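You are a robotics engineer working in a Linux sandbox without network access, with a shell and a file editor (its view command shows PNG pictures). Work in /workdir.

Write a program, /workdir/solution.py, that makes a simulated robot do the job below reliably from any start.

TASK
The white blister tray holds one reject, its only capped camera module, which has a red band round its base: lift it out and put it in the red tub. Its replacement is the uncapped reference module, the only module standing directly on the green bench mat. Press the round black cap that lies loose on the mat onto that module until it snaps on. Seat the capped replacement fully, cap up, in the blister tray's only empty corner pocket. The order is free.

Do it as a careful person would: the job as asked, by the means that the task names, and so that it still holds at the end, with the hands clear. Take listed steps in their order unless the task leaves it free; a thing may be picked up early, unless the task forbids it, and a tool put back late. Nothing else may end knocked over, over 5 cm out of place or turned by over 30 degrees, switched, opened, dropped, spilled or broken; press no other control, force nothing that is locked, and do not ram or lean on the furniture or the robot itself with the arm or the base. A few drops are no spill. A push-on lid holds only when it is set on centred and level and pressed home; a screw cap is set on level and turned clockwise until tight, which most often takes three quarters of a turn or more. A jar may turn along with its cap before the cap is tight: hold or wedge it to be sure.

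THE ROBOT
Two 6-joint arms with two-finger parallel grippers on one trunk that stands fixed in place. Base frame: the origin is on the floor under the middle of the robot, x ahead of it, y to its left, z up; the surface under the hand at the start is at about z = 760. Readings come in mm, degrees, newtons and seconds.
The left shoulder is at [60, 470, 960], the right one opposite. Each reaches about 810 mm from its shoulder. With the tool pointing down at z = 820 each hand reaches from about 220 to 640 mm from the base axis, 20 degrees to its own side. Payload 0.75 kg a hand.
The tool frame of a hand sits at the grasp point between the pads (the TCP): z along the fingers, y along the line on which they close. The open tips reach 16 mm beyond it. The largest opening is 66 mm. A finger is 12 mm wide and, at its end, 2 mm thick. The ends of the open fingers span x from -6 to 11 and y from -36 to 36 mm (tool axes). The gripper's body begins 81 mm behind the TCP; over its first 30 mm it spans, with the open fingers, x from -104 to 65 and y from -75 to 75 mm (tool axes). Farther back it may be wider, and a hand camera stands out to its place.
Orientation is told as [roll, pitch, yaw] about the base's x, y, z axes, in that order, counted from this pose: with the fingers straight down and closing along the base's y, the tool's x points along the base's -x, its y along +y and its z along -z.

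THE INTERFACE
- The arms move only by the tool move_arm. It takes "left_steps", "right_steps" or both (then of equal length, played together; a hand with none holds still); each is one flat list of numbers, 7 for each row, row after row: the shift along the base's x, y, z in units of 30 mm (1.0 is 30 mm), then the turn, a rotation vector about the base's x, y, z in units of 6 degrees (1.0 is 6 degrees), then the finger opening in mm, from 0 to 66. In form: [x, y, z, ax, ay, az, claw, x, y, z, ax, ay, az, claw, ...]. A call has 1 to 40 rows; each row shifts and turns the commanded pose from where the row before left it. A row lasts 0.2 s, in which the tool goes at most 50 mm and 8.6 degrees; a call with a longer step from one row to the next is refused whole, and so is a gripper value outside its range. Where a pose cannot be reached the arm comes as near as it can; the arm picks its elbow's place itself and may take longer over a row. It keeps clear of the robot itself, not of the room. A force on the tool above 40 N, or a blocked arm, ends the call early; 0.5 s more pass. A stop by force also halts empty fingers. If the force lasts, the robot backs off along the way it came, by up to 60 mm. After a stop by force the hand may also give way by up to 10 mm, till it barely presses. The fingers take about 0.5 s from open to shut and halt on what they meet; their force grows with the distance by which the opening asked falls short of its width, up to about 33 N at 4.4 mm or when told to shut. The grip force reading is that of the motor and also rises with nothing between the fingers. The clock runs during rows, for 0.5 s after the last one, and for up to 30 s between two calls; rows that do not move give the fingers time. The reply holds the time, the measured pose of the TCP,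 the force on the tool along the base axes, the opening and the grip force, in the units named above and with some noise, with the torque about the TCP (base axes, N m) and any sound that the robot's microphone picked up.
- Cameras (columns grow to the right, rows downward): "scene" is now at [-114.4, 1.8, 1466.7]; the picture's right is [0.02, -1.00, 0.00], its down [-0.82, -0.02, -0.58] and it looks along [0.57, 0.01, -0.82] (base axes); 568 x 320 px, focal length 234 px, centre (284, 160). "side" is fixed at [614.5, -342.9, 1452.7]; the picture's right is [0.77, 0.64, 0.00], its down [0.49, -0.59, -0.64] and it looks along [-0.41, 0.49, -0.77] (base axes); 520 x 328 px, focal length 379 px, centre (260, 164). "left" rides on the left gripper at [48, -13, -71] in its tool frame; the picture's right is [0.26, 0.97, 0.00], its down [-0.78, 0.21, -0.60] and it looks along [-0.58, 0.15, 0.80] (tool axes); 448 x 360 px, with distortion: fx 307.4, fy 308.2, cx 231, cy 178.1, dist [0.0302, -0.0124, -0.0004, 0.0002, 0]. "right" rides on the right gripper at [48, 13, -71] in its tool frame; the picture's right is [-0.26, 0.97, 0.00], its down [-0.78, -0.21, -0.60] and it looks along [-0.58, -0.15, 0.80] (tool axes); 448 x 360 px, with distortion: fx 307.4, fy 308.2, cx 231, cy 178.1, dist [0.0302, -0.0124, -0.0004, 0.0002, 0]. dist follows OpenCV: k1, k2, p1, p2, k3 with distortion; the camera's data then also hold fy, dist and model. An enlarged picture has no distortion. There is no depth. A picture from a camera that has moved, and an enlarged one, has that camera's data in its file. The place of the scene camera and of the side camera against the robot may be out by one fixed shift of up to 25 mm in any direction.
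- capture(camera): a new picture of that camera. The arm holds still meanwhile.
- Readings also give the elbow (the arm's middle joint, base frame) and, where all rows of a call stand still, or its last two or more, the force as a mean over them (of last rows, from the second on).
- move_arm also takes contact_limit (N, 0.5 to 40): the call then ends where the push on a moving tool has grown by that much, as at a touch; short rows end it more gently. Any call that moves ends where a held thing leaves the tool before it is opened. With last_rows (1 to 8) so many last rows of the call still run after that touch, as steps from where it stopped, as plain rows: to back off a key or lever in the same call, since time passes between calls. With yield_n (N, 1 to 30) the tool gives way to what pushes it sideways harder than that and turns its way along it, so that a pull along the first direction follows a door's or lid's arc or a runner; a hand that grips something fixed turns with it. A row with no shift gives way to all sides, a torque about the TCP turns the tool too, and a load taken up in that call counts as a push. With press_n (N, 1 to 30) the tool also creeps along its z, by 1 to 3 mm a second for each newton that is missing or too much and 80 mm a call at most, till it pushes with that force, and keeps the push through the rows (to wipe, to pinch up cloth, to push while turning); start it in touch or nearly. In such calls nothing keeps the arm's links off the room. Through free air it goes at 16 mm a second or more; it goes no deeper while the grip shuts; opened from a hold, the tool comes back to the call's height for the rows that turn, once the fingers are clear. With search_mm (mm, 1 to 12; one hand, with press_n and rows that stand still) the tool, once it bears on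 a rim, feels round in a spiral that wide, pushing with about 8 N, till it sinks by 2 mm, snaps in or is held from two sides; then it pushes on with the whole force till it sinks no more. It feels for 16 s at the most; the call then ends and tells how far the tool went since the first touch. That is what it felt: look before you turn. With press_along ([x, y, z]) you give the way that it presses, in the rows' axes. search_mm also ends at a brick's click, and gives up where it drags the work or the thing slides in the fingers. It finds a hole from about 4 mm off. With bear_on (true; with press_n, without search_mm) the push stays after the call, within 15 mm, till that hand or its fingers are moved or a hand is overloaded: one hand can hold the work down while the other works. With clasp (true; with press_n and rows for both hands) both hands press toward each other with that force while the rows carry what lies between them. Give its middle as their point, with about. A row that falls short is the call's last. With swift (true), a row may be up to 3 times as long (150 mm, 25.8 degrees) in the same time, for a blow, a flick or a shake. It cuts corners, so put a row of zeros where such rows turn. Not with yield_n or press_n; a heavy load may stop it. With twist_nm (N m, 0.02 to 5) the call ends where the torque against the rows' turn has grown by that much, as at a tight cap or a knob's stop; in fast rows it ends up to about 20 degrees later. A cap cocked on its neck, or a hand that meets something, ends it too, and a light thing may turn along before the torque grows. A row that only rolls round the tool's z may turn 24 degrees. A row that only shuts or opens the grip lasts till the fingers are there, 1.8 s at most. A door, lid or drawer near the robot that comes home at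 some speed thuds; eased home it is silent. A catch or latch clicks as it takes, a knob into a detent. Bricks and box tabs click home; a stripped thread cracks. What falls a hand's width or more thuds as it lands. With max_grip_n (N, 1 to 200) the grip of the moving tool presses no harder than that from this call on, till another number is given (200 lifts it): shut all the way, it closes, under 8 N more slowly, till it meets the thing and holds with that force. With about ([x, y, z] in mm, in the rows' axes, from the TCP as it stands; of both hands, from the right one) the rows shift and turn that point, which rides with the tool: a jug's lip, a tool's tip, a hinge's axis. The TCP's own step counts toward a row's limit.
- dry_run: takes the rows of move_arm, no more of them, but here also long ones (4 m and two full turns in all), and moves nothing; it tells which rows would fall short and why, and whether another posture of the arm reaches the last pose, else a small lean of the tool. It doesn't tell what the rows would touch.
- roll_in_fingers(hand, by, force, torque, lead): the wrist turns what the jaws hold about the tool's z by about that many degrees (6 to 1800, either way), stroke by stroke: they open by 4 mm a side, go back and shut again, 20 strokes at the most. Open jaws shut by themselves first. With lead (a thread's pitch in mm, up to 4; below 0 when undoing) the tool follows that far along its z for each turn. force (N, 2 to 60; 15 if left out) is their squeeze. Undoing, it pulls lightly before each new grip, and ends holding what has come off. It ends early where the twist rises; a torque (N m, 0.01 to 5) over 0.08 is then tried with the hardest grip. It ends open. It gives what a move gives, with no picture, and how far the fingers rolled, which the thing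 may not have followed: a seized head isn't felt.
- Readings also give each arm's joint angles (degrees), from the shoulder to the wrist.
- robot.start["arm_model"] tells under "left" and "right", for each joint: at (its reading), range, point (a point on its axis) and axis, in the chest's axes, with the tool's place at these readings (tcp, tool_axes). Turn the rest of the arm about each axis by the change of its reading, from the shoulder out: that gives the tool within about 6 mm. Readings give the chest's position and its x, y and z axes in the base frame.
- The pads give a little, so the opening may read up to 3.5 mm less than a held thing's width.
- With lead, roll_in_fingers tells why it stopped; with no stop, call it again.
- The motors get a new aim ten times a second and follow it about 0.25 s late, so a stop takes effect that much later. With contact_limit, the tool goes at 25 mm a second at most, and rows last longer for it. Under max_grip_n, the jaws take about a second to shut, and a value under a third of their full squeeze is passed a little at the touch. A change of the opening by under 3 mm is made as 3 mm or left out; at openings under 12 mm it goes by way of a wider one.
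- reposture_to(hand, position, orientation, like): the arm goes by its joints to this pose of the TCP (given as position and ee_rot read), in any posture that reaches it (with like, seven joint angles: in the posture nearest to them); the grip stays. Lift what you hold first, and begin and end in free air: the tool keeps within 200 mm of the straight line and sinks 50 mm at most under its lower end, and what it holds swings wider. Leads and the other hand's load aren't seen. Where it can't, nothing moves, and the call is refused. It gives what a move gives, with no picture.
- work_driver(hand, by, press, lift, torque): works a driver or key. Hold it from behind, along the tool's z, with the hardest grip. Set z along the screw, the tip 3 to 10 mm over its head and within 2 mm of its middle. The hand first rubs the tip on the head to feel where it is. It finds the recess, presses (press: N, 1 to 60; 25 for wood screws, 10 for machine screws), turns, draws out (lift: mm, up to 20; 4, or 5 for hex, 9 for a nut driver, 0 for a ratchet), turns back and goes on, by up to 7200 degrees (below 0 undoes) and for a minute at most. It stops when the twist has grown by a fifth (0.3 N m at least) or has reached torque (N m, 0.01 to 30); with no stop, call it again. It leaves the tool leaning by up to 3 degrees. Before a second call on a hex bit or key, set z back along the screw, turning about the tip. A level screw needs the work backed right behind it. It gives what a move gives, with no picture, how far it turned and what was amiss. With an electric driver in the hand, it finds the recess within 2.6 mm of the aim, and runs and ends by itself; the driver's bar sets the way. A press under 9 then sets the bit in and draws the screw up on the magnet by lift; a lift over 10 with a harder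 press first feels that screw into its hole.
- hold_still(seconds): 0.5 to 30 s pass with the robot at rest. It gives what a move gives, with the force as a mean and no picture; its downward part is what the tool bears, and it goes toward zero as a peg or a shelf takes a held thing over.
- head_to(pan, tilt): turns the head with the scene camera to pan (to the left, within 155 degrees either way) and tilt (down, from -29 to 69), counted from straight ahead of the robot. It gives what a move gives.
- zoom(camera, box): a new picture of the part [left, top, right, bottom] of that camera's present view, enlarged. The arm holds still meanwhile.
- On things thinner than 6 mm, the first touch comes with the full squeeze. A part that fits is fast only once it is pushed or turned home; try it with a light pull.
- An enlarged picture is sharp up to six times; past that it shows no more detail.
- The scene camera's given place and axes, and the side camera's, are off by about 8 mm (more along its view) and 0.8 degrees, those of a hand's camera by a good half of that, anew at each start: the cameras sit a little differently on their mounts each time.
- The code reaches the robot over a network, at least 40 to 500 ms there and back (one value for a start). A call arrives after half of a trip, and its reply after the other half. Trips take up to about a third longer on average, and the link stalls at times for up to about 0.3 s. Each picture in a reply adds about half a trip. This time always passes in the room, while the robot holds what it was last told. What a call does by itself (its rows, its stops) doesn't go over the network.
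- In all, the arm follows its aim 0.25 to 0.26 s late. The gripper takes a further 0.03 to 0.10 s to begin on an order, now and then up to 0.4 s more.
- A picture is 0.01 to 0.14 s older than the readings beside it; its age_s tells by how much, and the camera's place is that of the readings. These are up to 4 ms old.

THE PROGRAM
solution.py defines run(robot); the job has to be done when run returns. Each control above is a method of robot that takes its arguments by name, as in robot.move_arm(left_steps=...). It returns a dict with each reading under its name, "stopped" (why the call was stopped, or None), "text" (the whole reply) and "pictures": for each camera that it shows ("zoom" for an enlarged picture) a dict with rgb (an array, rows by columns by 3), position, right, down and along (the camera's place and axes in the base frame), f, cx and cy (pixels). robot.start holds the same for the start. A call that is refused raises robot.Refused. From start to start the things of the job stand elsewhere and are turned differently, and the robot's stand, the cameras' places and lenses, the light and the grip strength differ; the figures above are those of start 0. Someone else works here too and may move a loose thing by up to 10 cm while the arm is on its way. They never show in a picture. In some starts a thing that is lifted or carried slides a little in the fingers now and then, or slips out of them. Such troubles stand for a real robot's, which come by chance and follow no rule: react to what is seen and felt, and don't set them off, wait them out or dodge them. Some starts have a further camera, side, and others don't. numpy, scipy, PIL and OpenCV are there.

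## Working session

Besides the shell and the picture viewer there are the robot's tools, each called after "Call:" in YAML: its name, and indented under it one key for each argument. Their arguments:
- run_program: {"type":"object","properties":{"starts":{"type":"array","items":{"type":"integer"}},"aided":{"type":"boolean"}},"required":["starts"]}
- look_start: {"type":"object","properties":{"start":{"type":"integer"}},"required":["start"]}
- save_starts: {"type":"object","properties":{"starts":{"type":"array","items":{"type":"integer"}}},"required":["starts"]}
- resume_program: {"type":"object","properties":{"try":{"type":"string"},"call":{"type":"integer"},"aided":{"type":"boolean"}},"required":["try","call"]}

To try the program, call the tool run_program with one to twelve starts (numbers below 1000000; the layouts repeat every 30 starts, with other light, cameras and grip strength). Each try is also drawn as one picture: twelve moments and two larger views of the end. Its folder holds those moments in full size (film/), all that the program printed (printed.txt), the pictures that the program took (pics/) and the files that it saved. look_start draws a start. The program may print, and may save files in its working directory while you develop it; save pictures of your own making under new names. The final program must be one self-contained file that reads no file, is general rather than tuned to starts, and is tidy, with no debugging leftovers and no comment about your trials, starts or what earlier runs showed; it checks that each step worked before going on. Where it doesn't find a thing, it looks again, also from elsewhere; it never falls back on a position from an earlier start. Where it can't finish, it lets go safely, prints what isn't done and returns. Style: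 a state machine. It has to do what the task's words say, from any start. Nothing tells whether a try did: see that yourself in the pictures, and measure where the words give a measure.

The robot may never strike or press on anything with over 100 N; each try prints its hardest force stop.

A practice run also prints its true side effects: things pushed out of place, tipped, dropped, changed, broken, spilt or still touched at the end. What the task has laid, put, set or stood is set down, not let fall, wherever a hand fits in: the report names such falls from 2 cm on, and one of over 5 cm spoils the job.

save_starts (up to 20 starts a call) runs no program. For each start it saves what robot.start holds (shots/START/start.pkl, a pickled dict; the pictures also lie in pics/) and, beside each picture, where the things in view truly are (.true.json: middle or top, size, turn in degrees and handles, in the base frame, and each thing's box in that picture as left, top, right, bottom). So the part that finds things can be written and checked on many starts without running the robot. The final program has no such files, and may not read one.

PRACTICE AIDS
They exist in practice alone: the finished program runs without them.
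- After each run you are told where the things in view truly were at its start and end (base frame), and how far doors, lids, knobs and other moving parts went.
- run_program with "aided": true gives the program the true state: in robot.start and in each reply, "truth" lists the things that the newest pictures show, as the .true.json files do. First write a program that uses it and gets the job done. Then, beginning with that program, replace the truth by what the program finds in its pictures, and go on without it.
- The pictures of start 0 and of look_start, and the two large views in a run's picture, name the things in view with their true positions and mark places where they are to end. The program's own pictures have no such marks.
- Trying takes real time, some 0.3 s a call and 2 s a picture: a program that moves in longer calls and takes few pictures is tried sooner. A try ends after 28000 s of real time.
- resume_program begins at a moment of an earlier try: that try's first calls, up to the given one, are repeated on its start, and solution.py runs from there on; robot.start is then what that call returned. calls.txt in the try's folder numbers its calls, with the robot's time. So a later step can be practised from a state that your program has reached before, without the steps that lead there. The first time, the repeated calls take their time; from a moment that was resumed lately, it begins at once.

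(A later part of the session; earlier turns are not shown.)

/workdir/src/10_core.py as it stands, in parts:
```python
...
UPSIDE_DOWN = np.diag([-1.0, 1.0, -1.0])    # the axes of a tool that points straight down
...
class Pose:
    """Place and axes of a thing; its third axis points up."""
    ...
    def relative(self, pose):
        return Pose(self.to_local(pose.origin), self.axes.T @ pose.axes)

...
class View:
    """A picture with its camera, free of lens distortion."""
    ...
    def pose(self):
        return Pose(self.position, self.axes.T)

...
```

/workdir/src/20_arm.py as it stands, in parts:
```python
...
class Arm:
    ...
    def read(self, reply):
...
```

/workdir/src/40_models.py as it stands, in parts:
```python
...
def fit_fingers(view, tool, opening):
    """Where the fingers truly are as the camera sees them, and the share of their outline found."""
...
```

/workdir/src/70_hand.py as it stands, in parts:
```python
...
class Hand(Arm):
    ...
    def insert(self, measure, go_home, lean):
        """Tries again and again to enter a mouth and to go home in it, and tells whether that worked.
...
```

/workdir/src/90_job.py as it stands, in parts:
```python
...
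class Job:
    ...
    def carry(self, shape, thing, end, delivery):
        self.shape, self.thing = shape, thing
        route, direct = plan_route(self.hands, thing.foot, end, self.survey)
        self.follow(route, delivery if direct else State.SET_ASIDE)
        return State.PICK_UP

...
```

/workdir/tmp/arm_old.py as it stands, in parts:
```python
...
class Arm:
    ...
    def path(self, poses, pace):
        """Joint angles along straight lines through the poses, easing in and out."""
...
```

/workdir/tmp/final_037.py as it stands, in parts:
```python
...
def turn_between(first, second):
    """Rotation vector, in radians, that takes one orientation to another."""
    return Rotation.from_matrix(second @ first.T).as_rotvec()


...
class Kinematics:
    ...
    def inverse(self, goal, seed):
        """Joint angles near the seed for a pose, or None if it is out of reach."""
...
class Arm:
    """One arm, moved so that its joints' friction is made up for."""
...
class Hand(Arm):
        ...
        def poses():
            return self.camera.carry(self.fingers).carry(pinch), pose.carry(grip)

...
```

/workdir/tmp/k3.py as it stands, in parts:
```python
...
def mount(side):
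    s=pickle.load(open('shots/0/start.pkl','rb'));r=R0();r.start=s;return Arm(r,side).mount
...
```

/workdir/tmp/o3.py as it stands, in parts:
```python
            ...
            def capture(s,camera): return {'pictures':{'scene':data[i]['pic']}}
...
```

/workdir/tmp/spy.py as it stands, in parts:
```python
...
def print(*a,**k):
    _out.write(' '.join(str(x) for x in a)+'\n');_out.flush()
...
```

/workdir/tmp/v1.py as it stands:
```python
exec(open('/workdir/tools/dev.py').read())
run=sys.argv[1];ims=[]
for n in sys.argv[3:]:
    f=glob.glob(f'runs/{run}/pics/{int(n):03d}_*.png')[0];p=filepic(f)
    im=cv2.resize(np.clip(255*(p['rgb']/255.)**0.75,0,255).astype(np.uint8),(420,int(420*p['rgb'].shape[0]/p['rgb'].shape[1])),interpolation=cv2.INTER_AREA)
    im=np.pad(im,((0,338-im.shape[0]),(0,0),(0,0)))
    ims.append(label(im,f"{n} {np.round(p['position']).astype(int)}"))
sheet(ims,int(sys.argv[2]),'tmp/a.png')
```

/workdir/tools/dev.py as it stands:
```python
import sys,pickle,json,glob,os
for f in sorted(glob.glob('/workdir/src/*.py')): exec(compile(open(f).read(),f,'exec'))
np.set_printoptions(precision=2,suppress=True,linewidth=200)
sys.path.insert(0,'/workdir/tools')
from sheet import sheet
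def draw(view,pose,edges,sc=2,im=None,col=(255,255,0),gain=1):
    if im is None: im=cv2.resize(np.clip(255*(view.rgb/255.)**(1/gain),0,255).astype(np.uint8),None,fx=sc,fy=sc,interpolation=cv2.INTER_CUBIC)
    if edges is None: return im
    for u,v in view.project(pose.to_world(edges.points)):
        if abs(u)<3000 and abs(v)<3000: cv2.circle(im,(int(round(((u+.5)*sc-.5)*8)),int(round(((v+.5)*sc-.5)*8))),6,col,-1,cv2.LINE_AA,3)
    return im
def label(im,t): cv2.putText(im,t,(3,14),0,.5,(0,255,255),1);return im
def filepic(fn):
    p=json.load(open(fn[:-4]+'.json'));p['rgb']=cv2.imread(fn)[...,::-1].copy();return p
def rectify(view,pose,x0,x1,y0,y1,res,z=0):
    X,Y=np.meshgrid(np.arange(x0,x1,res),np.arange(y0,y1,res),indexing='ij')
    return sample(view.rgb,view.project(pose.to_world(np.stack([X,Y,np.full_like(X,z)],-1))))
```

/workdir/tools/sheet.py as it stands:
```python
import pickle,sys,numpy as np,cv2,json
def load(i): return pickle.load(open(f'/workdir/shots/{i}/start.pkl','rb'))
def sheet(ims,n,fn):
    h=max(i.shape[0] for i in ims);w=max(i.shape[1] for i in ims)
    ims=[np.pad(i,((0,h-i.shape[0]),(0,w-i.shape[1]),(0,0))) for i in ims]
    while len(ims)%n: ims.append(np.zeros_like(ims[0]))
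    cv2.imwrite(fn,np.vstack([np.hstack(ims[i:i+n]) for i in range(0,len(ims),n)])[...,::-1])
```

View /workdir/tmp/a.png

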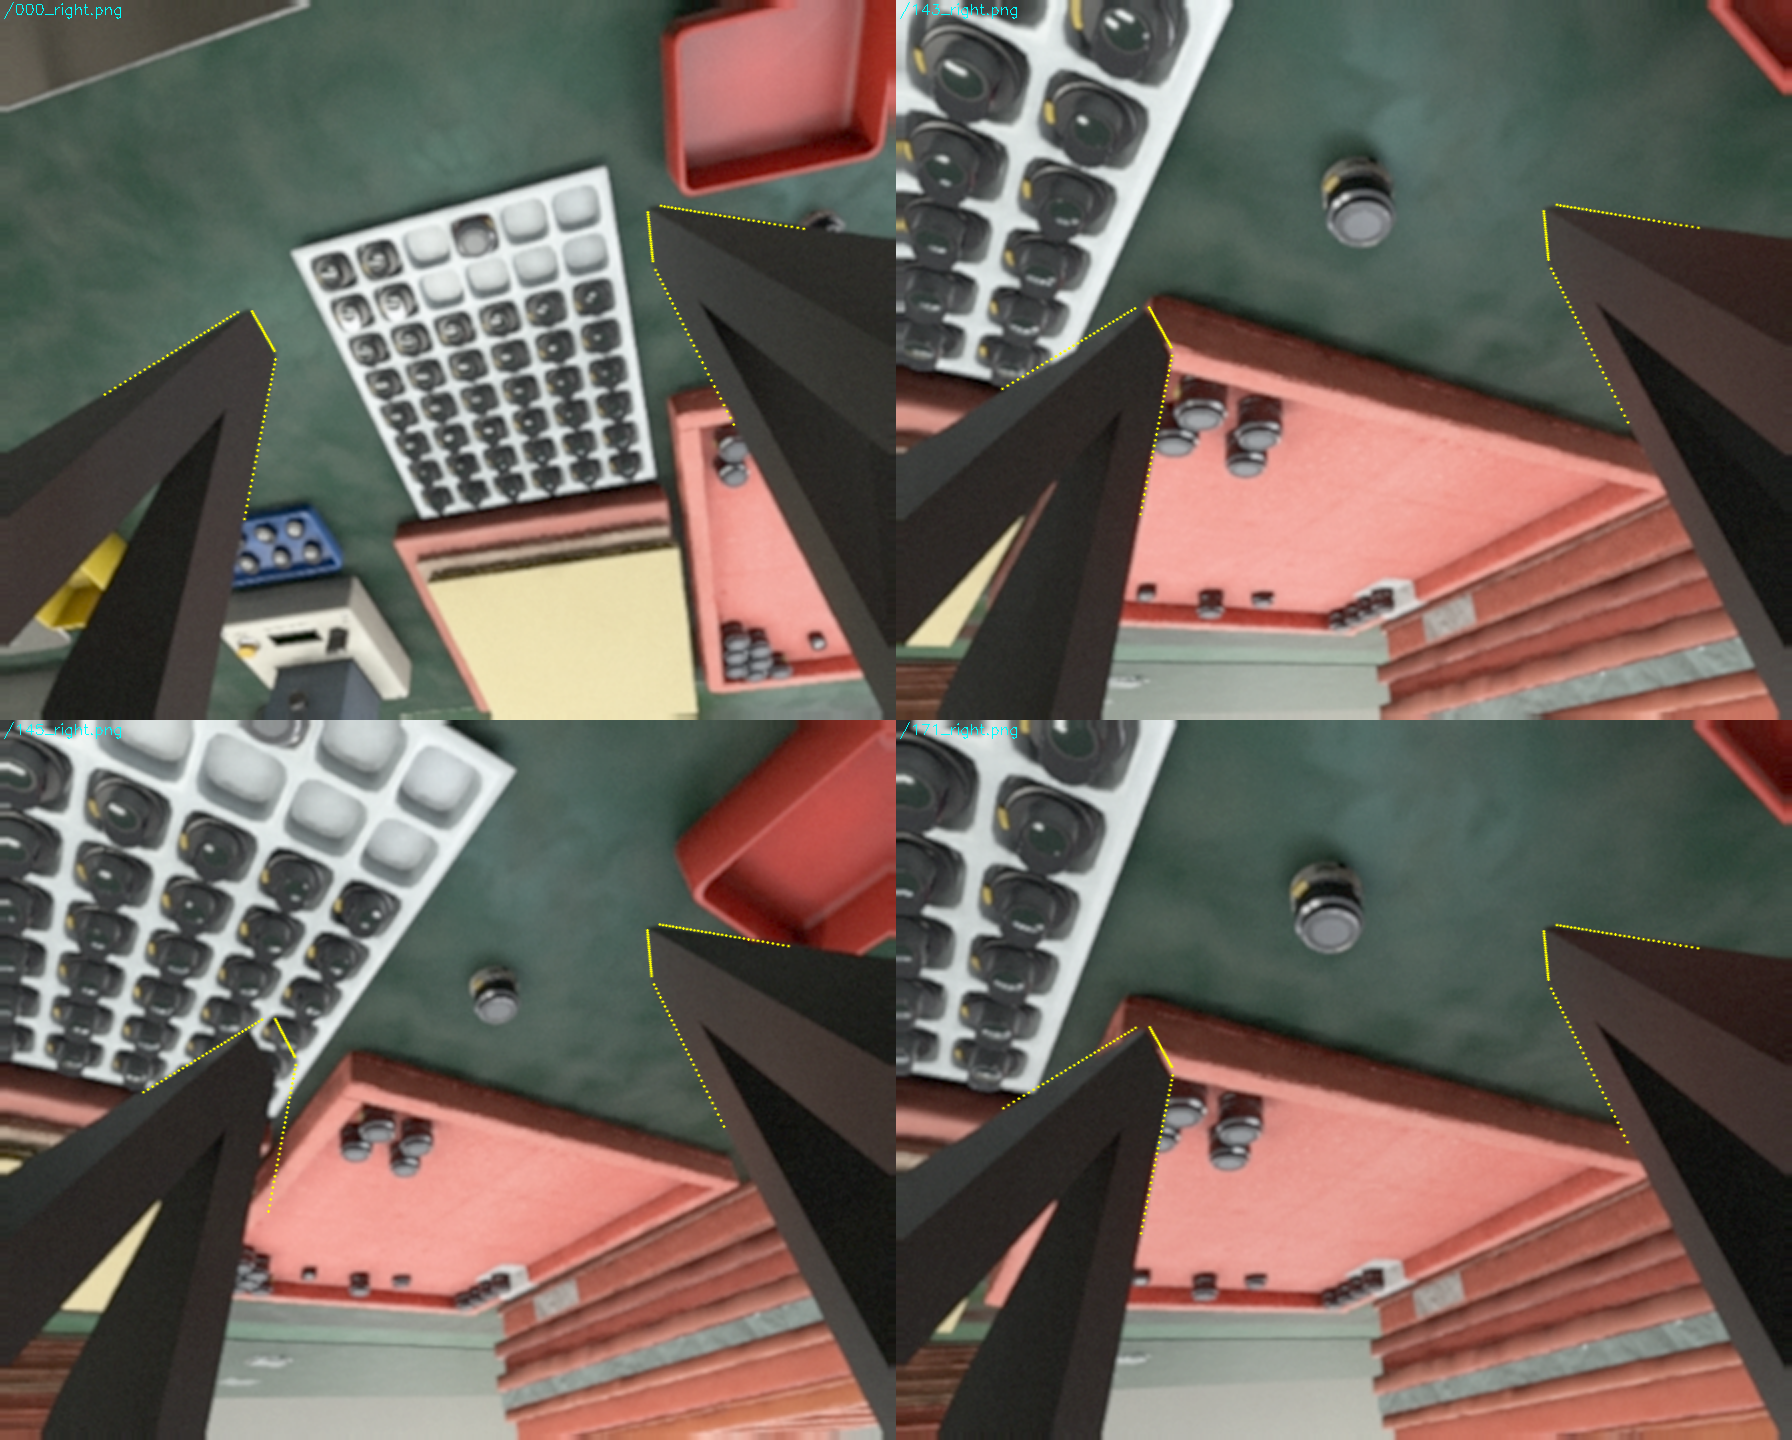

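```bash
cd /workdir; nproc; cat > tmp/f22.py <<'E'
exec(open('/workdir/tools/dev.py').read())
import time
from multiprocessing import Pool
st=pickle.load(open('shots/21/start.pkl','rb'))
mounts={}
for side in('left','right'):
    turned = Rotation.from_euler("xyz", st[side + "_ee_rot"], degrees=True).as_matrix()
    mounts[side]=View(st['pictures'][side]).pose.relative(Pose(st[side + "_position"], turned @ UPSIDE_DOWN))
def job(a):
    run,side=a;out=[];mount=mounts[side]
    for f in sorted(glob.glob(f'{run}/pics/*_{side}.png'))[:7]:
        v=View(filepic(f))
        try: fg,sh=fit_fingers(v,v.pose.carry(mount),66)
        except Exception: continue
        out.append((f,sh,mount.relative(v.pose.relative(fg)).origin))
    return run,side,out
if __name__=='__main__':
    cv2.setNumThreads(1)
    runs=[r for r in sorted(glob.glob('runs/0[23]*')) if r[5:8] in('029','030','035','036','037')]
    t=time.time()
    with Pool(4) as p: res=p.map(job,[(r,s) for r in runs for s in('left','right')])
    pickle.dump(res,open('tmp/fingers.pkl','wb'));print(time.time()-t,len(res))
E
OMP_NUM_THREADS=1 OPENBLAS_NUM_THREADS=1 python3 tmp/f22.py
python3 - <<'E'
import pickle,numpy as np
np.set_printoptions(precision=1,suppress=True)
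res=pickle.load(open('/workdir/tmp/fingers.pkl','rb'))
rows=[]
for run,side,out in res:
    good=[o for o in out if o[1]>0.6]
    if len(good)<2: continue
    best=max(good,key=lambda o:o[1])
    for o in good:
        if o is not best: rows.append((o[1],np.linalg.norm(o[2]-best[2]),best[1],o[0]))
for lo,hi in((.6,.7),(.7,.75),(.75,.8),(.8,.85),(.85,.9),(.9,1.01)):
    d=np.array([r[1] for r in rows if lo<=r[0]<hi]);print(lo,len(d),np.percentile(d,[50,90,100]) if len(d) else '')
print([ (round(r[0],2),round(r[1],1),round(r[2],2),r[3][5:]) for r in rows if r[1]>1.5])
print('start shares',np.sort([out[0][1] for _,_,out in res]).round(2).tolist())
E
```

```text
2
119.51047587394714 102
0.6 4 [0.9 1.2 1.3]
0.7 2 [3.9 6.7 7.4]
0.75 2 [0.2 0.3 0.3]
0.8 6 [0.1 0.2 0.3]
0.85 11 [0.1 0.3 0.3]
0.9 125 [0.1 0.1 0.7]
[(0.74, np.float64(7.4), 0.97, '037_start21/pics/145_right.png')]
start shares [0.77, 0.8, 0.85, 0.86, 0.86, 0.87, 0.88, 0.89, 0.89, 0.91, 0.92, 0.93, 0.93, 0.94, 0.94, 0.95, 0.95, 0.95, 0.96, 0.96, 0.96, 0.96, 0.96, 0.97, 0.97, 0.97, 0.97, 0.97, 0.97, 0.98, 0.98, 0.98, 0.98, 0.98, 0.98, 0.98, 0.98, 0.98, 0.98, 0.98, 0.98, 0.98, 0.98, 0.98, 0.98, 0.98, 0.98, 0.99, 0.99, 0.99, 0.99, 0.99, 0.99, 0.99, 0.99, 0.99, 0.99, 0.99, 0.99, 0.99, 0.99, 0.99, 0.99, 0.99, 0.99, 0.99, 0.99, 0.99, 0.99, 0.99, 0.99, 0.99, 0.99, 0.99, 0.99, 0.99, 1.0, 1.0, 1.0, 1.0, 1.0, 1.0, 1.0, 1.0, 1.0, 1.0, 1.0, 1.0, 1.0, 1.0, 1.0, 1.0, 1.0, 1.0, 1.0, 1.0, 1.0, 1.0, 1.0, 1.0, 1.0, 1.0]
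```

```bash
cd /workdir; cat runs/037_start29/printed.txt; ls runs/037_start29/pics | grep png | tr '\n' ' ' | cut -c1-1500; cat tmp/spy.py | head -80; cat tools/build.py; cat tmp/expS.py
```

```text
PRESS_CAP: the module is no longer where it was
PICK_UP: the right arm was stopped: stopped in row 6 (right hand): the held thing left the tool; the commanded pose is now the measured one
The job is done.
000_left.png 000_right.png 000_scene.png 000_side.png 005_scene.png 006_zoom.png 007_zoom.png 008_zoom.png 009_zoom.png 010_zoom.png 013_left.png 014_zoom.png 016_zoom.png 019_zoom.png 021_zoom.png 024_zoom.png 026_zoom.png 031_zoom.png 034_left.png 036_left.png 038_left.png 040_zoom.png 042_zoom.png 046_zoom.png 048_zoom.png 051_zoom.png 053_zoom.png 071_scene.png 072_zoom.png 073_zoom.png 074_zoom.png 075_zoom.png 079_left.png 080_zoom.png 084_zoom.png 086_zoom.png 088_zoom.png 091_zoom.png 093_zoom.png 118_scene.png 119_zoom.png 120_zoom.png 121_zoom.png 122_zoom.png 126_left.png 127_zoom.png 130_zoom.png 133_zoom.png 135_zoom.png 137_zoom.png 139_zoom.png 144_zoom.png 147_left.png 148_zoom.png 150_zoom.png 151_zoom.png 153_left.png 154_zoom.png 155_zoom.png 156_zoom.png 158_left.png 159_zoom.png 162_zoom.png 164_zoom.png 166_zoom.png 168_zoom.png 170_zoom.png 172_zoom.png 175_zoom.png 177_zoom.png 187_scene.png 188_zoom.png 189_zoom.png 190_zoom.png 192_left.png 193_zoom.png 195_zoom.png 198_zoom.png 200_zoom.png 202_zoom.png 204_zoom.png 208_zoom.png 211_left.png 212_zoom.png 213_left.png 215_zoom.png 216_left.png 218_zoom.png 219_left.png 222_zoom.png 223_left.png 225_zoom.png 226_left.png 228_zoom.png 229_left.png 231_zoom.png 232_left.png 236_zoom.png 238_left.png 243_scene.png 244_zoom.png 245_zoom.png 246_zoom.png 247_zoom.png 249_right.png 250_zoom.png 252_zoom.png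 254_zoom.png 257_zoom.png 259_zoom.png 261_zoom.png 271_scene.png 272_zoom.png 273_zoom.png 275_right
import pickle,traceback,time
np.set_printoptions(precision=2,suppress=True,linewidth=200,sign=' ',floatmode='fixed')
_out=open('log.txt','w')
def print(*a,**k):
    _out.write(' '.join(str(x) for x in a)+'\n');_out.flush()
class Spy:
    def __init__(s,robot): s.r=robot;s.start=robot.start;s.T={};s.log=[];s.tag='';s.n=0;s.note(robot.start);s.Refused=robot.Refused
    def note(s,rep):
        tr=rep.get('truth') or []
        if isinstance(tr,dict): tr=tr['things']
        s.truth=tr
        for t in tr:
            n=t['name'];c=t.get('centre',t.get('top'))
            if n=='round cap' and (c[0]>590 or any(u['name'].startswith('red-') and np.linalg.norm(np.subtract(u['centre'],c))<9 for u in tr)): continue
            if n!='camera module': s.T[n]=np.array(c);s.T[n+' tilt']=t.get('tilt')
    def rel(s,a='reference module',b='round cap'):
        if a in s.T and b in s.T: return f"T{(s.T[b]-s.T[a]).astype(int)} {s.T[a+' tilt']} {s.T[b+' tilt']}"
        return ''
    def __getattr__(s,name):
        def f(**k):
            s.n+=1
            rep=getattr(s.r,name)(**k);s.note(rep)
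            for c,p in rep.get('pictures',{}).items(): s.log.append(dict(tag=f"{s.tag} {k.get('camera')}",pic=p,truth=s.truth,n=s.n))
            for l in rep['text'].split('\n'):
                if l.startswith('heard'): print('   !!',s.n,l)
            if rep.get('stopped'): print('   !! stopped',s.n,rep['stopped'])
            return rep
        return f
    def save(s): pickle.dump((None,s.T,s.log),open('data.pkl','wb'))
def run(robot):
    robot=Spy(robot)
    try: Job(robot).run()
    except Exception: print(traceback.format_exc())
    finally: print('calls',robot.n,'pics',len(robot.log),'cpu',round(time.process_time()));robot.save()
_lo=Job.look_over
def _look_over(self):
    try: return _lo(self)
    finally:
        T=self.robot.T
        print('TRUE',*[f"{k[:3]}{T[k].astype(int)}/{T[k+' tilt']}" for k in ('round cap','reference module','red-banded reject module','reject tub') if k in T])
Job.look_over=_look_over
_sp=Hand.spot_tray
def _spot(self,view,tray,place):
    g=tray.moved(self.shift);self.robot.log[-1]['tray']=(np.packbits(view.hidden>0),g.origin,g.axes)
    return _sp(self,view,tray,place)
Hand.spot_tray=_spot
import sys,glob,re
final=sys.argv[1:]==['final']
parts=sorted(glob.glob('/workdir/src/*.py'))+([] if final else sys.argv[1:])
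s=''.join(open(f).read() if i==0 else '\n\n'+open(f).read().lstrip('\n') for i,f in enumerate(parts))
if final: s=''.join(l for l in s.splitlines(True) if not l.rstrip().endswith('#dbg'))
open('/workdir/solution.py','w').write(s)
compile(s,'solution.py','exec')
import os
_rng=np.random.default_rng(int.from_bytes(os.urandom(4),'little'))
_n=[0]
def _seat2(self):
    _n[0]+=1
    h=self.hand
    if _n[0]>3: h.set_down(self.route.start.place+h.shift,h.load.axes,True);return State.DONE
    sp=[s for s in self.survey.free_spots() if h.reach(s)<640 and -150<s[1]<260 and s[0]<540] or [self.route.start.place]
    p=sp[_rng.integers(len(sp))];axes,_=h.turned_to(Stance(p,h.bearing(p),self.route.start.tilt));p=p+h.shift
    print('drop at',p)
    try:
        h.go(h.over(p,axes,46),within=10)
        h.go(h.over(p,turn(yawed(h.bearing(p))[:,0]*_rng.choice([-1,1])*0.9+yawed(h.bearing(p))[:,1]*_rng.uniform(-.4,0))@axes,36),within=10)
    except OutOfReach: pass
    h.set_opening(45);h.rise(15);h.set_opening(0)
    raise Setback('INJECTED')
Job.seat=_seat2
MOST_SURVEYS=14
```

```bash
cd /workdir; cp -r src src_bak_037; python3 - <<'E'
import sys;sys.path.insert(0,'tools')
print(open('tools/ed.py').read())
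E
grep -n "calibrated" src/*; sed -n 1,125p runs/037_start29/calls.txt | tr '\n' ';'; python3 tmp/v1.py 037_start29 4 6 7 34 36 38 40 48 53 72 73 79 84 88 93 119 120
```

```text
def sub(fn,*pairs):
    s=open('/workdir/'+fn).read()
    for a,b in pairs:
        assert s.count(a)==1,(fn,a,s.count(a))
        s=s.replace(a,b)
    open('/workdir/'+fn,'w').write(s)

src/70_hand.py:61:        self.calibrated = False
src/70_hand.py:152:        if not self.calibrated:
src/70_hand.py:156:                self.fingers, self.calibrated = view.pose.relative(fingers), True
src/70_hand.py:172:            found = finder(view, expected) if self.calibrated else None
1 3.0 s move_arm;2 6.3 s move_arm;3 8.1 s head_to;4 8.4 s capture;5 9.2 s zoom;6 10.2 s zoom;7 11.2 s zoom;8 11.9 s zoom;9 12.8 s zoom;10 18.5 s move_arm;11 18.9 s capture;12 20.0 s zoom;13 23.4 s move_arm;14 23.8 s zoom;15 25.6 s move_arm;16 26.0 s zoom;17 27.5 s move_arm;18 27.9 s zoom;19 29.7 s move_arm;20 30.2 s zoom;21 31.9 s move_arm;22 32.4 s zoom;23 35.0 s move_arm;24 36.5 s move_arm;25 38.8 s move_arm;26 39.2 s zoom;27 42.3 s move_arm;28 42.7 s capture;29 44.5 s move_arm;30 44.9 s capture;31 47.2 s move_arm;32 47.7 s capture;33 48.4 s zoom;34 50.5 s move_arm;35 50.9 s zoom;36 53.4 s move_arm;37 54.8 s move_arm;38 55.2 s zoom;39 57.1 s move_arm;40 57.5 s zoom;41 59.6 s move_arm;42 60.0 s zoom;43 62.4 s move_arm;44 62.8 s zoom;45 65.2 s move_arm;46 66.8 s move_arm;47 69.3 s move_arm;48 71.7 s move_arm;49 73.4 s move_arm;50 75.2 s move_arm;51 77.0 s move_arm;52 78.7 s move_arm;53 80.4 s move_arm;54 82.9 s move_arm;55 87.1 s move_arm;56 88.5 s head_to;57 88.9 s capture;58 89.8 s zoom;59 90.7 s zoom;60 91.8 s zoom;61 92.3 s zoom;62 105.3 s move_arm;63 106.7 s move_arm;64 107.1 s capture;65 107.7 s zoom;66 110.6 s move_arm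;67 112.0 s move_arm;68 112.3 s zoom;69 114.2 s move_arm;70 114.6 s zoom;71 116.4 s move_arm;72 116.8 s zoom;73 118.5 s move_arm;74 119.0 s zoom;75 120.7 s move_arm;76 121.1 s zoom;77 123.9 s move_arm;78 125.4 s move_arm;79 127.7 s move_arm;80 129.2 s move_arm;81 131.3 s move_arm;82 132.7 s move_arm;83 134.8 s move_arm;84 138.5 s move_arm;85 140.5 s move_arm;86 142.8 s move_arm;87 144.6 s move_arm;88 146.3 s move_arm;89 148.1 s move_arm;90 149.8 s move_arm;91 151.5 s move_arm;92 153.3 s move_arm;93 155.8 s move_arm;94 159.3 s move_arm;95 160.8 s head_to;96 161.2 s capture;97 162.0 s zoom;98 163.0 s zoom;99 164.1 s zoom;100 164.7 s zoom;101 170.1 s move_arm;102 171.4 s move_arm;103 171.8 s capture;104 172.5 s zoom;105 175.9 s move_arm;106 177.2 s move_arm;107 177.6 s zoom;108 179.5 s move_arm;109 180.0 s zoom;110 181.8 s move_arm;111 182.2 s zoom;112 184.0 s move_arm;113 184.5 s zoom;114 186.2 s move_arm;115 186.6 s zoom;116 189.1 s move_arm;117 190.6 s move_arm;118 192.9 s move_arm;119 193.4 s zoom;120 196.9 s move_arm;121 198.2 s move_arm;122 198.6 s capture;123 199.3 s zoom;124 200.2 s zoom;125 201.1 s zoom;
```

View /workdir/tmp/a.png

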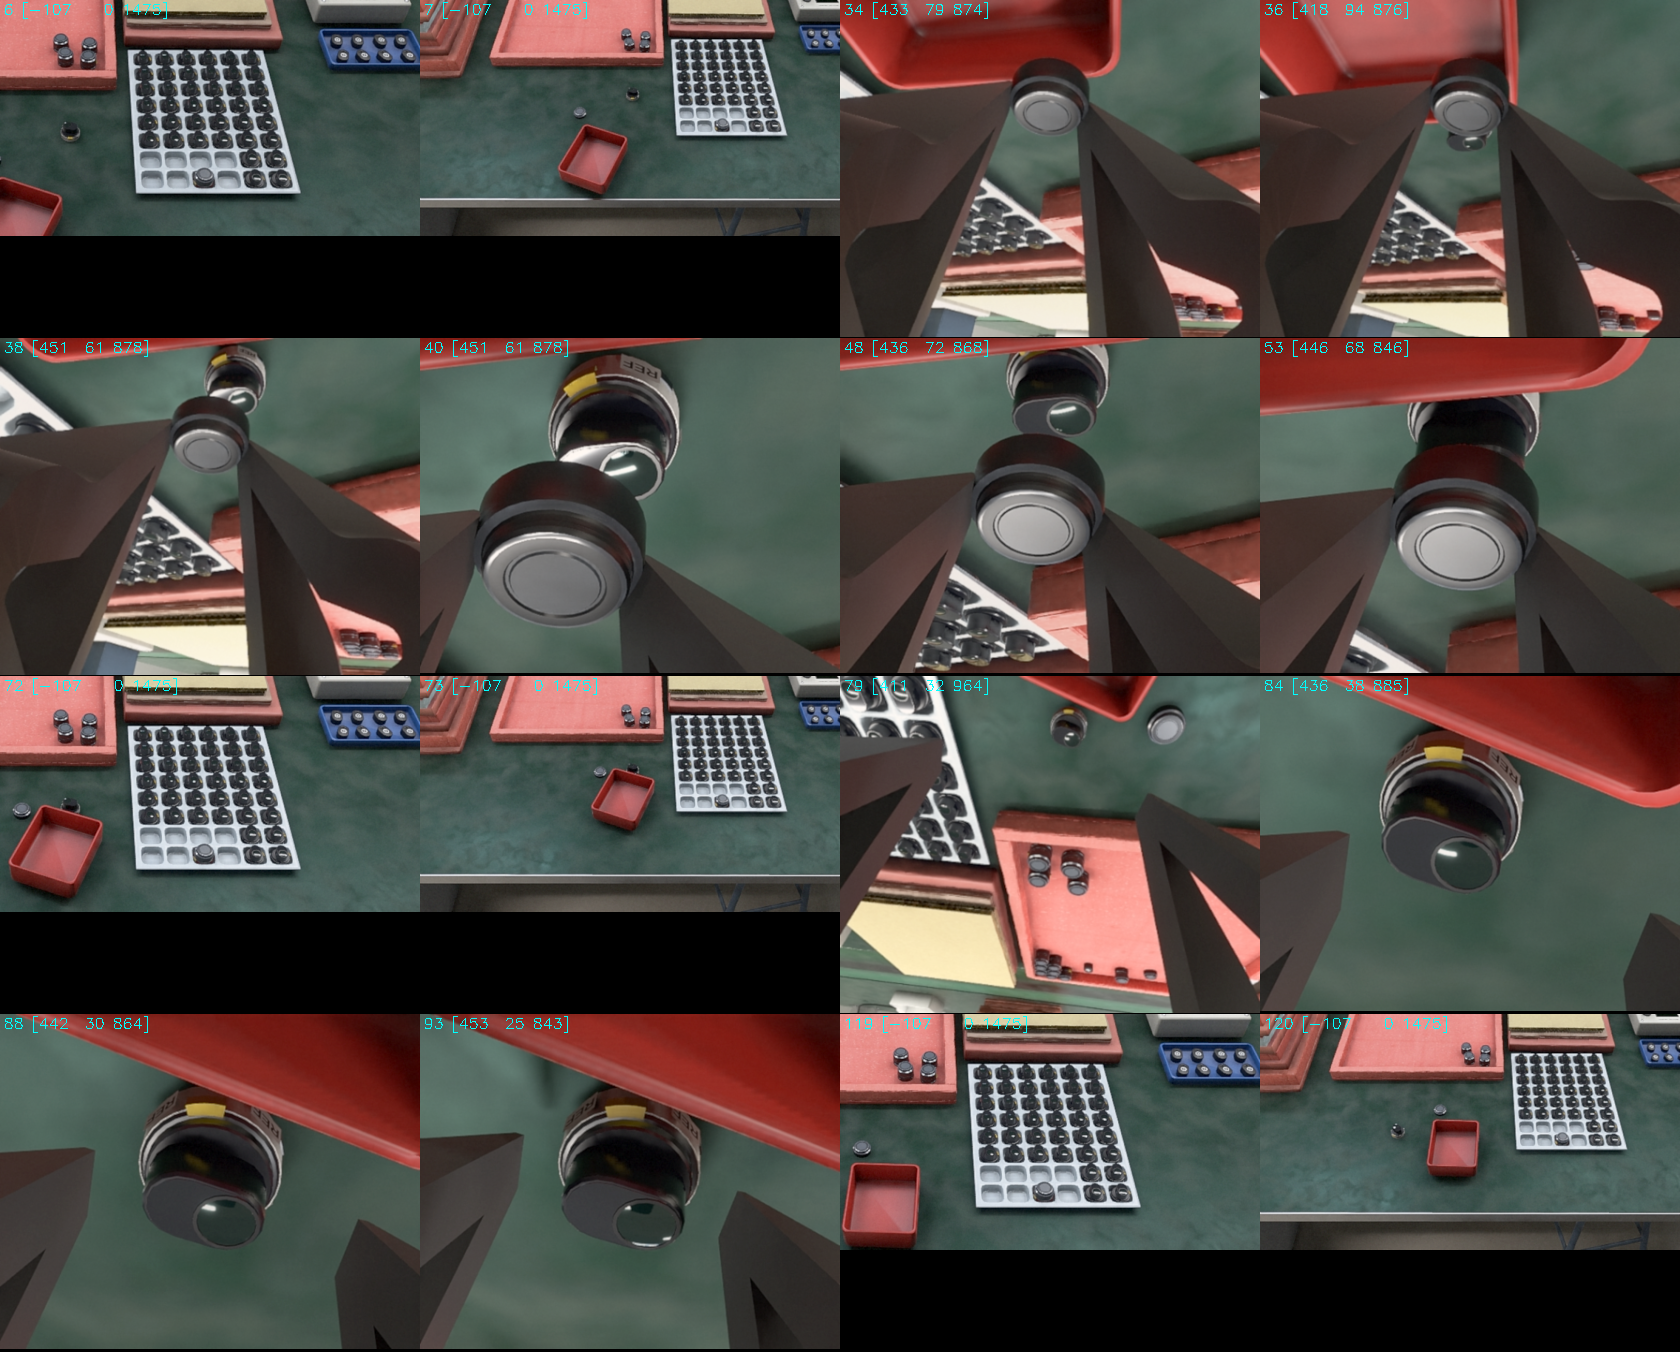

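```bash
cd /workdir; cat > solution.py <<'E'
def run(robot):
    r = robot.start
    print(r["left_position"], r["left_ee_rot"])
    r = robot.capture(camera="scene")
    t = r["truth"]
    t = t["things"] if isinstance(t, dict) else t
    for u in t:
        if u["name"] in ("reject tub", "reference module"): print(u["name"], u.get("centre"), u.get("turn"), u.get("tilt"))
    robot.capture(camera="left")
E
```

```text
(no output)
```

Call:
resume_program:
  try: "037_start29"
  call: 80
  aided: true

```text
start 29: the program ran to its end; ended at 131 s after 2 calls; force stops 0; side effects: reference module is still touched; picture: runs/039_start29/film.png
truly, at the start (base frame, mm): red-banded reject module middle [432.0, -153.0, 771.0], turned -90.0 degrees; reject tub middle [352.0, 91.0, 777.0], turned -111.0 degrees; reference module middle [520.0, 24.0, 770.0], turned -19.0 degrees; fourth end pocket top [432.0, -86.0, 761.0], turned 90.0 degrees; round cap middle [432.0, -153.0, 778.0], turned -90.0 degrees; round cap middle [470.0, 130.0, 766.0], turned -90.0 degrees; camera module middle [432.0, -220.0, 771.0], turned 90.0 degrees; camera module middle [500.0, -120.0, 771.0], turned 90.0 degrees; camera module middle [499.0, -86.0, 771.0], turned 91.0 degrees; camera module middle [500.0, -154.0, 771.0], turned 88.0 degrees; camera module middle [466.0, -221.0, 771.0], turned 88.0 degrees; camera module middle [431.0, -255.0, 771.0], turned 89.0 degrees; camera module middle [499.0, -187.0, 771.0], turned 98.0 degrees; camera module middle [466.0, -254.0, 771.0], turned 85.0 degrees; camera module middle [534.0, -119.0, 771.0], turned 90.0 degrees; camera module middle [533.0, -86.0, 771.0], turned 89.0 degrees
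truly, at the end (base frame, mm): reject tub middle [435.0, 39.0, 777.0], turned -111.0 degrees; reference module middle [526.0, 19.0, 841.0], turned -20.0 degrees; fourth end pocket top [432.0, -86.0, 761.0], turned 90.0 degrees; round cap middle [515.0, 92.0, 766.0], turned -100.0 degrees; camera module middle [533.0, -86.0, 771.0], turned 89.0 degrees; camera module middle [499.0, -86.0, 771.0], turned 91.0 degrees; camera module middle [567.0, -86.0, 771.0], turned 85.0 degrees; round cap middle [657.0, -1.0, 785.0], turned 80.0 degrees; camera module middle [657.0, -1.0, 778.0], turned 80.0 degrees; round cap middle [664.0, 34.0, 785.0], turned -150.0 degrees; camera module middle [601.0, -86.0, 771.0], turned 96.0 degrees; camera module middle [664.0, 34.0, 778.0], turned -150.0 degrees; camera module middle [534.0, -119.0, 771.0], turned 90.0 degrees; camera module middle [500.0, -120.0, 771.0], turned 90.0 degrees; camera module middle [567.0, -120.0, 771.0], turned 90.0 degrees; camera module middle [634.0, -86.0, 771.0], turned 91.0 degrees
[525.3, 20.0, 867.8] [2.1, -17.8, -16.4]
reject tub [435.0, 39.0, 777.0] None 0
reference module [526.0, 18.0, 851.0] None 2
```

Call:
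resume_program:
  try: "037_start29"
  call: 83
  aided: true

```text
start 29: the program ran to its end; ended at 136 s after 2 calls; force stops 0; side effects: reference module is still touched; picture: runs/040_start29/film.png
truly, at the start (base frame, mm): red-banded reject module middle [432.0, -153.0, 771.0], turned -90.0 degrees; reject tub middle [352.0, 91.0, 777.0], turned -111.0 degrees; reference module middle [520.0, 24.0, 770.0], turned -19.0 degrees; fourth end pocket top [432.0, -86.0, 761.0], turned 90.0 degrees; round cap middle [432.0, -153.0, 778.0], turned -90.0 degrees; round cap middle [470.0, 130.0, 766.0], turned -90.0 degrees; camera module middle [432.0, -220.0, 771.0], turned 90.0 degrees; camera module middle [500.0, -120.0, 771.0], turned 90.0 degrees; camera module middle [499.0, -86.0, 771.0], turned 91.0 degrees; camera module middle [500.0, -154.0, 771.0], turned 88.0 degrees; camera module middle [466.0, -221.0, 771.0], turned 88.0 degrees; camera module middle [431.0, -255.0, 771.0], turned 89.0 degrees; camera module middle [499.0, -187.0, 771.0], turned 98.0 degrees; camera module middle [466.0, -254.0, 771.0], turned 85.0 degrees; camera module middle [534.0, -119.0, 771.0], turned 90.0 degrees; camera module middle [533.0, -86.0, 771.0], turned 89.0 degrees
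truly, at the end (base frame, mm): reject tub middle [435.0, 39.0, 777.0], turned -111.0 degrees; reference module middle [512.0, 32.0, 778.0], turned -20.0 degrees; fourth end pocket top [432.0, -86.0, 761.0], turned 90.0 degrees; round cap middle [515.0, 92.0, 766.0], turned -100.0 degrees; camera module middle [499.0, -86.0, 771.0], turned 91.0 degrees; camera module middle [533.0, -86.0, 771.0], turned 89.0 degrees; camera module middle [567.0, -86.0, 771.0], turned 85.0 degrees; round cap middle [657.0, -1.0, 785.0], turned 80.0 degrees; camera module middle [601.0, -86.0, 771.0], turned 96.0 degrees; camera module middle [657.0, -1.0, 778.0], turned 80.0 degrees; round cap middle [664.0, 34.0, 785.0], turned -150.0 degrees; camera module middle [664.0, 34.0, 778.0], turned -150.0 degrees; camera module middle [534.0, -119.0, 771.0], turned 90.0 degrees; camera module middle [500.0, -120.0, 771.0], turned 90.0 degrees; camera module middle [567.0, -120.0, 771.0], turned 90.0 degrees; camera module middle [634.0, -86.0, 771.0], turned 91.0 degrees
[514.7, 31.4, 795.9] [5.3, -12.5, -17.3]
reject tub [435.0, 39.0, 777.0] None 0
reference module [512.0, 32.0, 778.0] None 3
```

Call:
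resume_program:
  try: "037_start29"
  call: 84
  aided: true

```text
start 29: the program ran to its end; ended at 140 s after 2 calls; force stops 0; side effects: reject tub was pushed out of place; reference module is still touched; picture: runs/041_start29/film.png
truly, at the start (base frame, mm): red-banded reject module middle [432.0, -153.0, 771.0], turned -90.0 degrees; reject tub middle [352.0, 91.0, 777.0], turned -111.0 degrees; reference module middle [520.0, 24.0, 770.0], turned -19.0 degrees; fourth end pocket top [432.0, -86.0, 761.0], turned 90.0 degrees; round cap middle [432.0, -153.0, 778.0], turned -90.0 degrees; round cap middle [470.0, 130.0, 766.0], turned -90.0 degrees; camera module middle [432.0, -220.0, 771.0], turned 90.0 degrees; camera module middle [500.0, -120.0, 771.0], turned 90.0 degrees; camera module middle [499.0, -86.0, 771.0], turned 91.0 degrees; camera module middle [500.0, -154.0, 771.0], turned 88.0 degrees; camera module middle [466.0, -221.0, 771.0], turned 88.0 degrees; camera module middle [431.0, -255.0, 771.0], turned 89.0 degrees; camera module middle [499.0, -187.0, 771.0], turned 98.0 degrees; camera module middle [466.0, -254.0, 771.0], turned 85.0 degrees; camera module middle [534.0, -119.0, 771.0], turned 90.0 degrees; camera module middle [533.0, -86.0, 771.0], turned 89.0 degrees
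truly, at the end (base frame, mm): reject tub middle [408.0, 57.0, 777.0], turned -92.0 degrees; reference module middle [439.0, 174.0, 838.0], turned -40.0 degrees; fourth end pocket top [432.0, -86.0, 761.0], turned 90.0 degrees; round cap middle [515.0, 92.0, 766.0], turned -100.0 degrees; round cap middle [664.0, 34.0, 785.0], turned -150.0 degrees; camera module middle [664.0, 34.0, 778.0], turned -150.0 degrees; camera module middle [499.0, -86.0, 771.0], turned 91.0 degrees; round cap middle [657.0, -1.0, 785.0], turned 80.0 degrees; camera module middle [533.0, -86.0, 771.0], turned 89.0 degrees; camera module middle [657.0, -1.0, 778.0], turned 80.0 degrees; round cap middle [698.0, 42.0, 785.0], turned -145.0 degrees; camera module middle [698.0, 42.0, 778.0], turned -145.0 degrees; camera module middle [567.0, -86.0, 771.0], turned 85.0 degrees; camera module middle [431.0, -255.0, 771.0], turned 89.0 degrees; camera module middle [500.0, -120.0, 771.0], turned 90.0 degrees; round cap middle [689.0, -3.0, 785.0], turned -140.0 degrees
[438.9, 174.1, 853.6] [2.1, -16.0, -39.1]
reject tub [408.0, 57.0, 777.0] None 0
reference module [439.0, 174.0, 838.0] None 3
```

```bash
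cd /workdir; head -3 solution.py; cp tmp/final_037.py solution.py; ls src src_bak_037; diff -r src src_bak_037 && echo same
cat > tmp/expT.py <<'E'
_tr=Arm.travel
def _travel(self,poses,pace):
    q0,c0=self.q.copy(),self.command.copy()
    try: _tr(self,poses,pace)
    finally:
        g=poses[-1];qg=self.kin.inverse(g,self.q)
        print('    trv',self.robot.n,self.side,'miss',self.tool.origin-g.origin,'skew',round(math.degrees(np.linalg.norm(turn_between(self.tool.axes,g.axes))),1),'q',self.q,'dq',self.q-q0,'err',None if qg is None else self.q-qg,'lead0',c0-q0)
Arm.travel=_travel
E
python3 tools/build.py tmp/expT.py tmp/spy.py
```

```text
def run(robot):
    r = robot.start
    print(r["left_position"], r["left_ee_rot"])
src:
10_core.py
20_arm.py
30_fit.py
40_models.py
50_find.py
60_survey.py
70_hand.py
80_plan.py
90_job.py

src_bak_037:
10_core.py
20_arm.py
30_fit.py
40_models.py
50_find.py
60_survey.py
70_hand.py
80_plan.py
90_job.py
same
```

Call:
run_program:
  starts: [29]
  aided: true

```text
start 29: the program ran to its end; ended at 216 s after 145 calls; force stops 0; side effects: none; picture: runs/042_start29/film.png
truly, at the start (base frame, mm): red-banded reject module middle [432.0, -153.0, 771.0], turned -90.0 degrees; reject tub middle [352.0, 91.0, 777.0], turned -111.0 degrees; reference module middle [520.0, 24.0, 770.0], turned -19.0 degrees; fourth end pocket top [432.0, -86.0, 761.0], turned 90.0 degrees; round cap middle [432.0, -153.0, 778.0], turned -90.0 degrees; round cap middle [470.0, 130.0, 766.0], turned -90.0 degrees; camera module middle [432.0, -220.0, 771.0], turned 90.0 degrees; camera module middle [500.0, -120.0, 771.0], turned 90.0 degrees; camera module middle [499.0, -86.0, 771.0], turned 91.0 degrees; camera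 module middle [500.0, -154.0, 771.0], turned 88.0 degrees; camera module middle [466.0, -221.0, 771.0], turned 88.0 degrees; camera module middle [431.0, -255.0, 771.0], turned 89.0 degrees; camera module middle [499.0, -187.0, 771.0], turned 98.0 degrees; camera module middle [466.0, -254.0, 771.0], turned 85.0 degrees; camera module middle [534.0, -119.0, 771.0], turned 90.0 degrees; camera module middle [533.0, -86.0, 771.0], turned 89.0 degrees
truly, at the end (base frame, mm): red-banded reject module middle [352.0, 94.0, 774.0], turned -63.0 degrees; reject tub middle [352.0, 91.0, 777.0], turned -111.0 degrees; reference module middle [434.0, -83.0, 771.0], turned -20.0 degrees; fourth end pocket top [433.0, -85.0, 761.0], turned 90.0 degrees; camera module middle [431.0, -253.0, 771.0], turned 89.0 degrees; camera module middle [432.0, -219.0, 771.0], turned 90.0 degrees; camera module middle [466.0, -253.0, 771.0], turned 85.0 degrees; camera module middle [466.0, -219.0, 771.0], turned 88.0 degrees; camera module middle [500.0, -254.0, 771.0], turned 96.0 degrees; round cap middle [352.0, 94.0, 781.0], turned -64.0 degrees; camera module middle [500.0, -220.0, 771.0], turned 93.0 degrees; camera module middle [533.0, -253.0, 771.0], turned 86.0 degrees; camera module middle [499.0, -186.0, 771.0], turned 98.0 degrees; camera module middle [534.0, -220.0, 771.0], turned 89.0 degrees; camera module middle [500.0, -153.0, 771.0], turned 88.0 degrees; camera module middle [567.0, -254.0, 771.0], turned 91.0 degrees
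```

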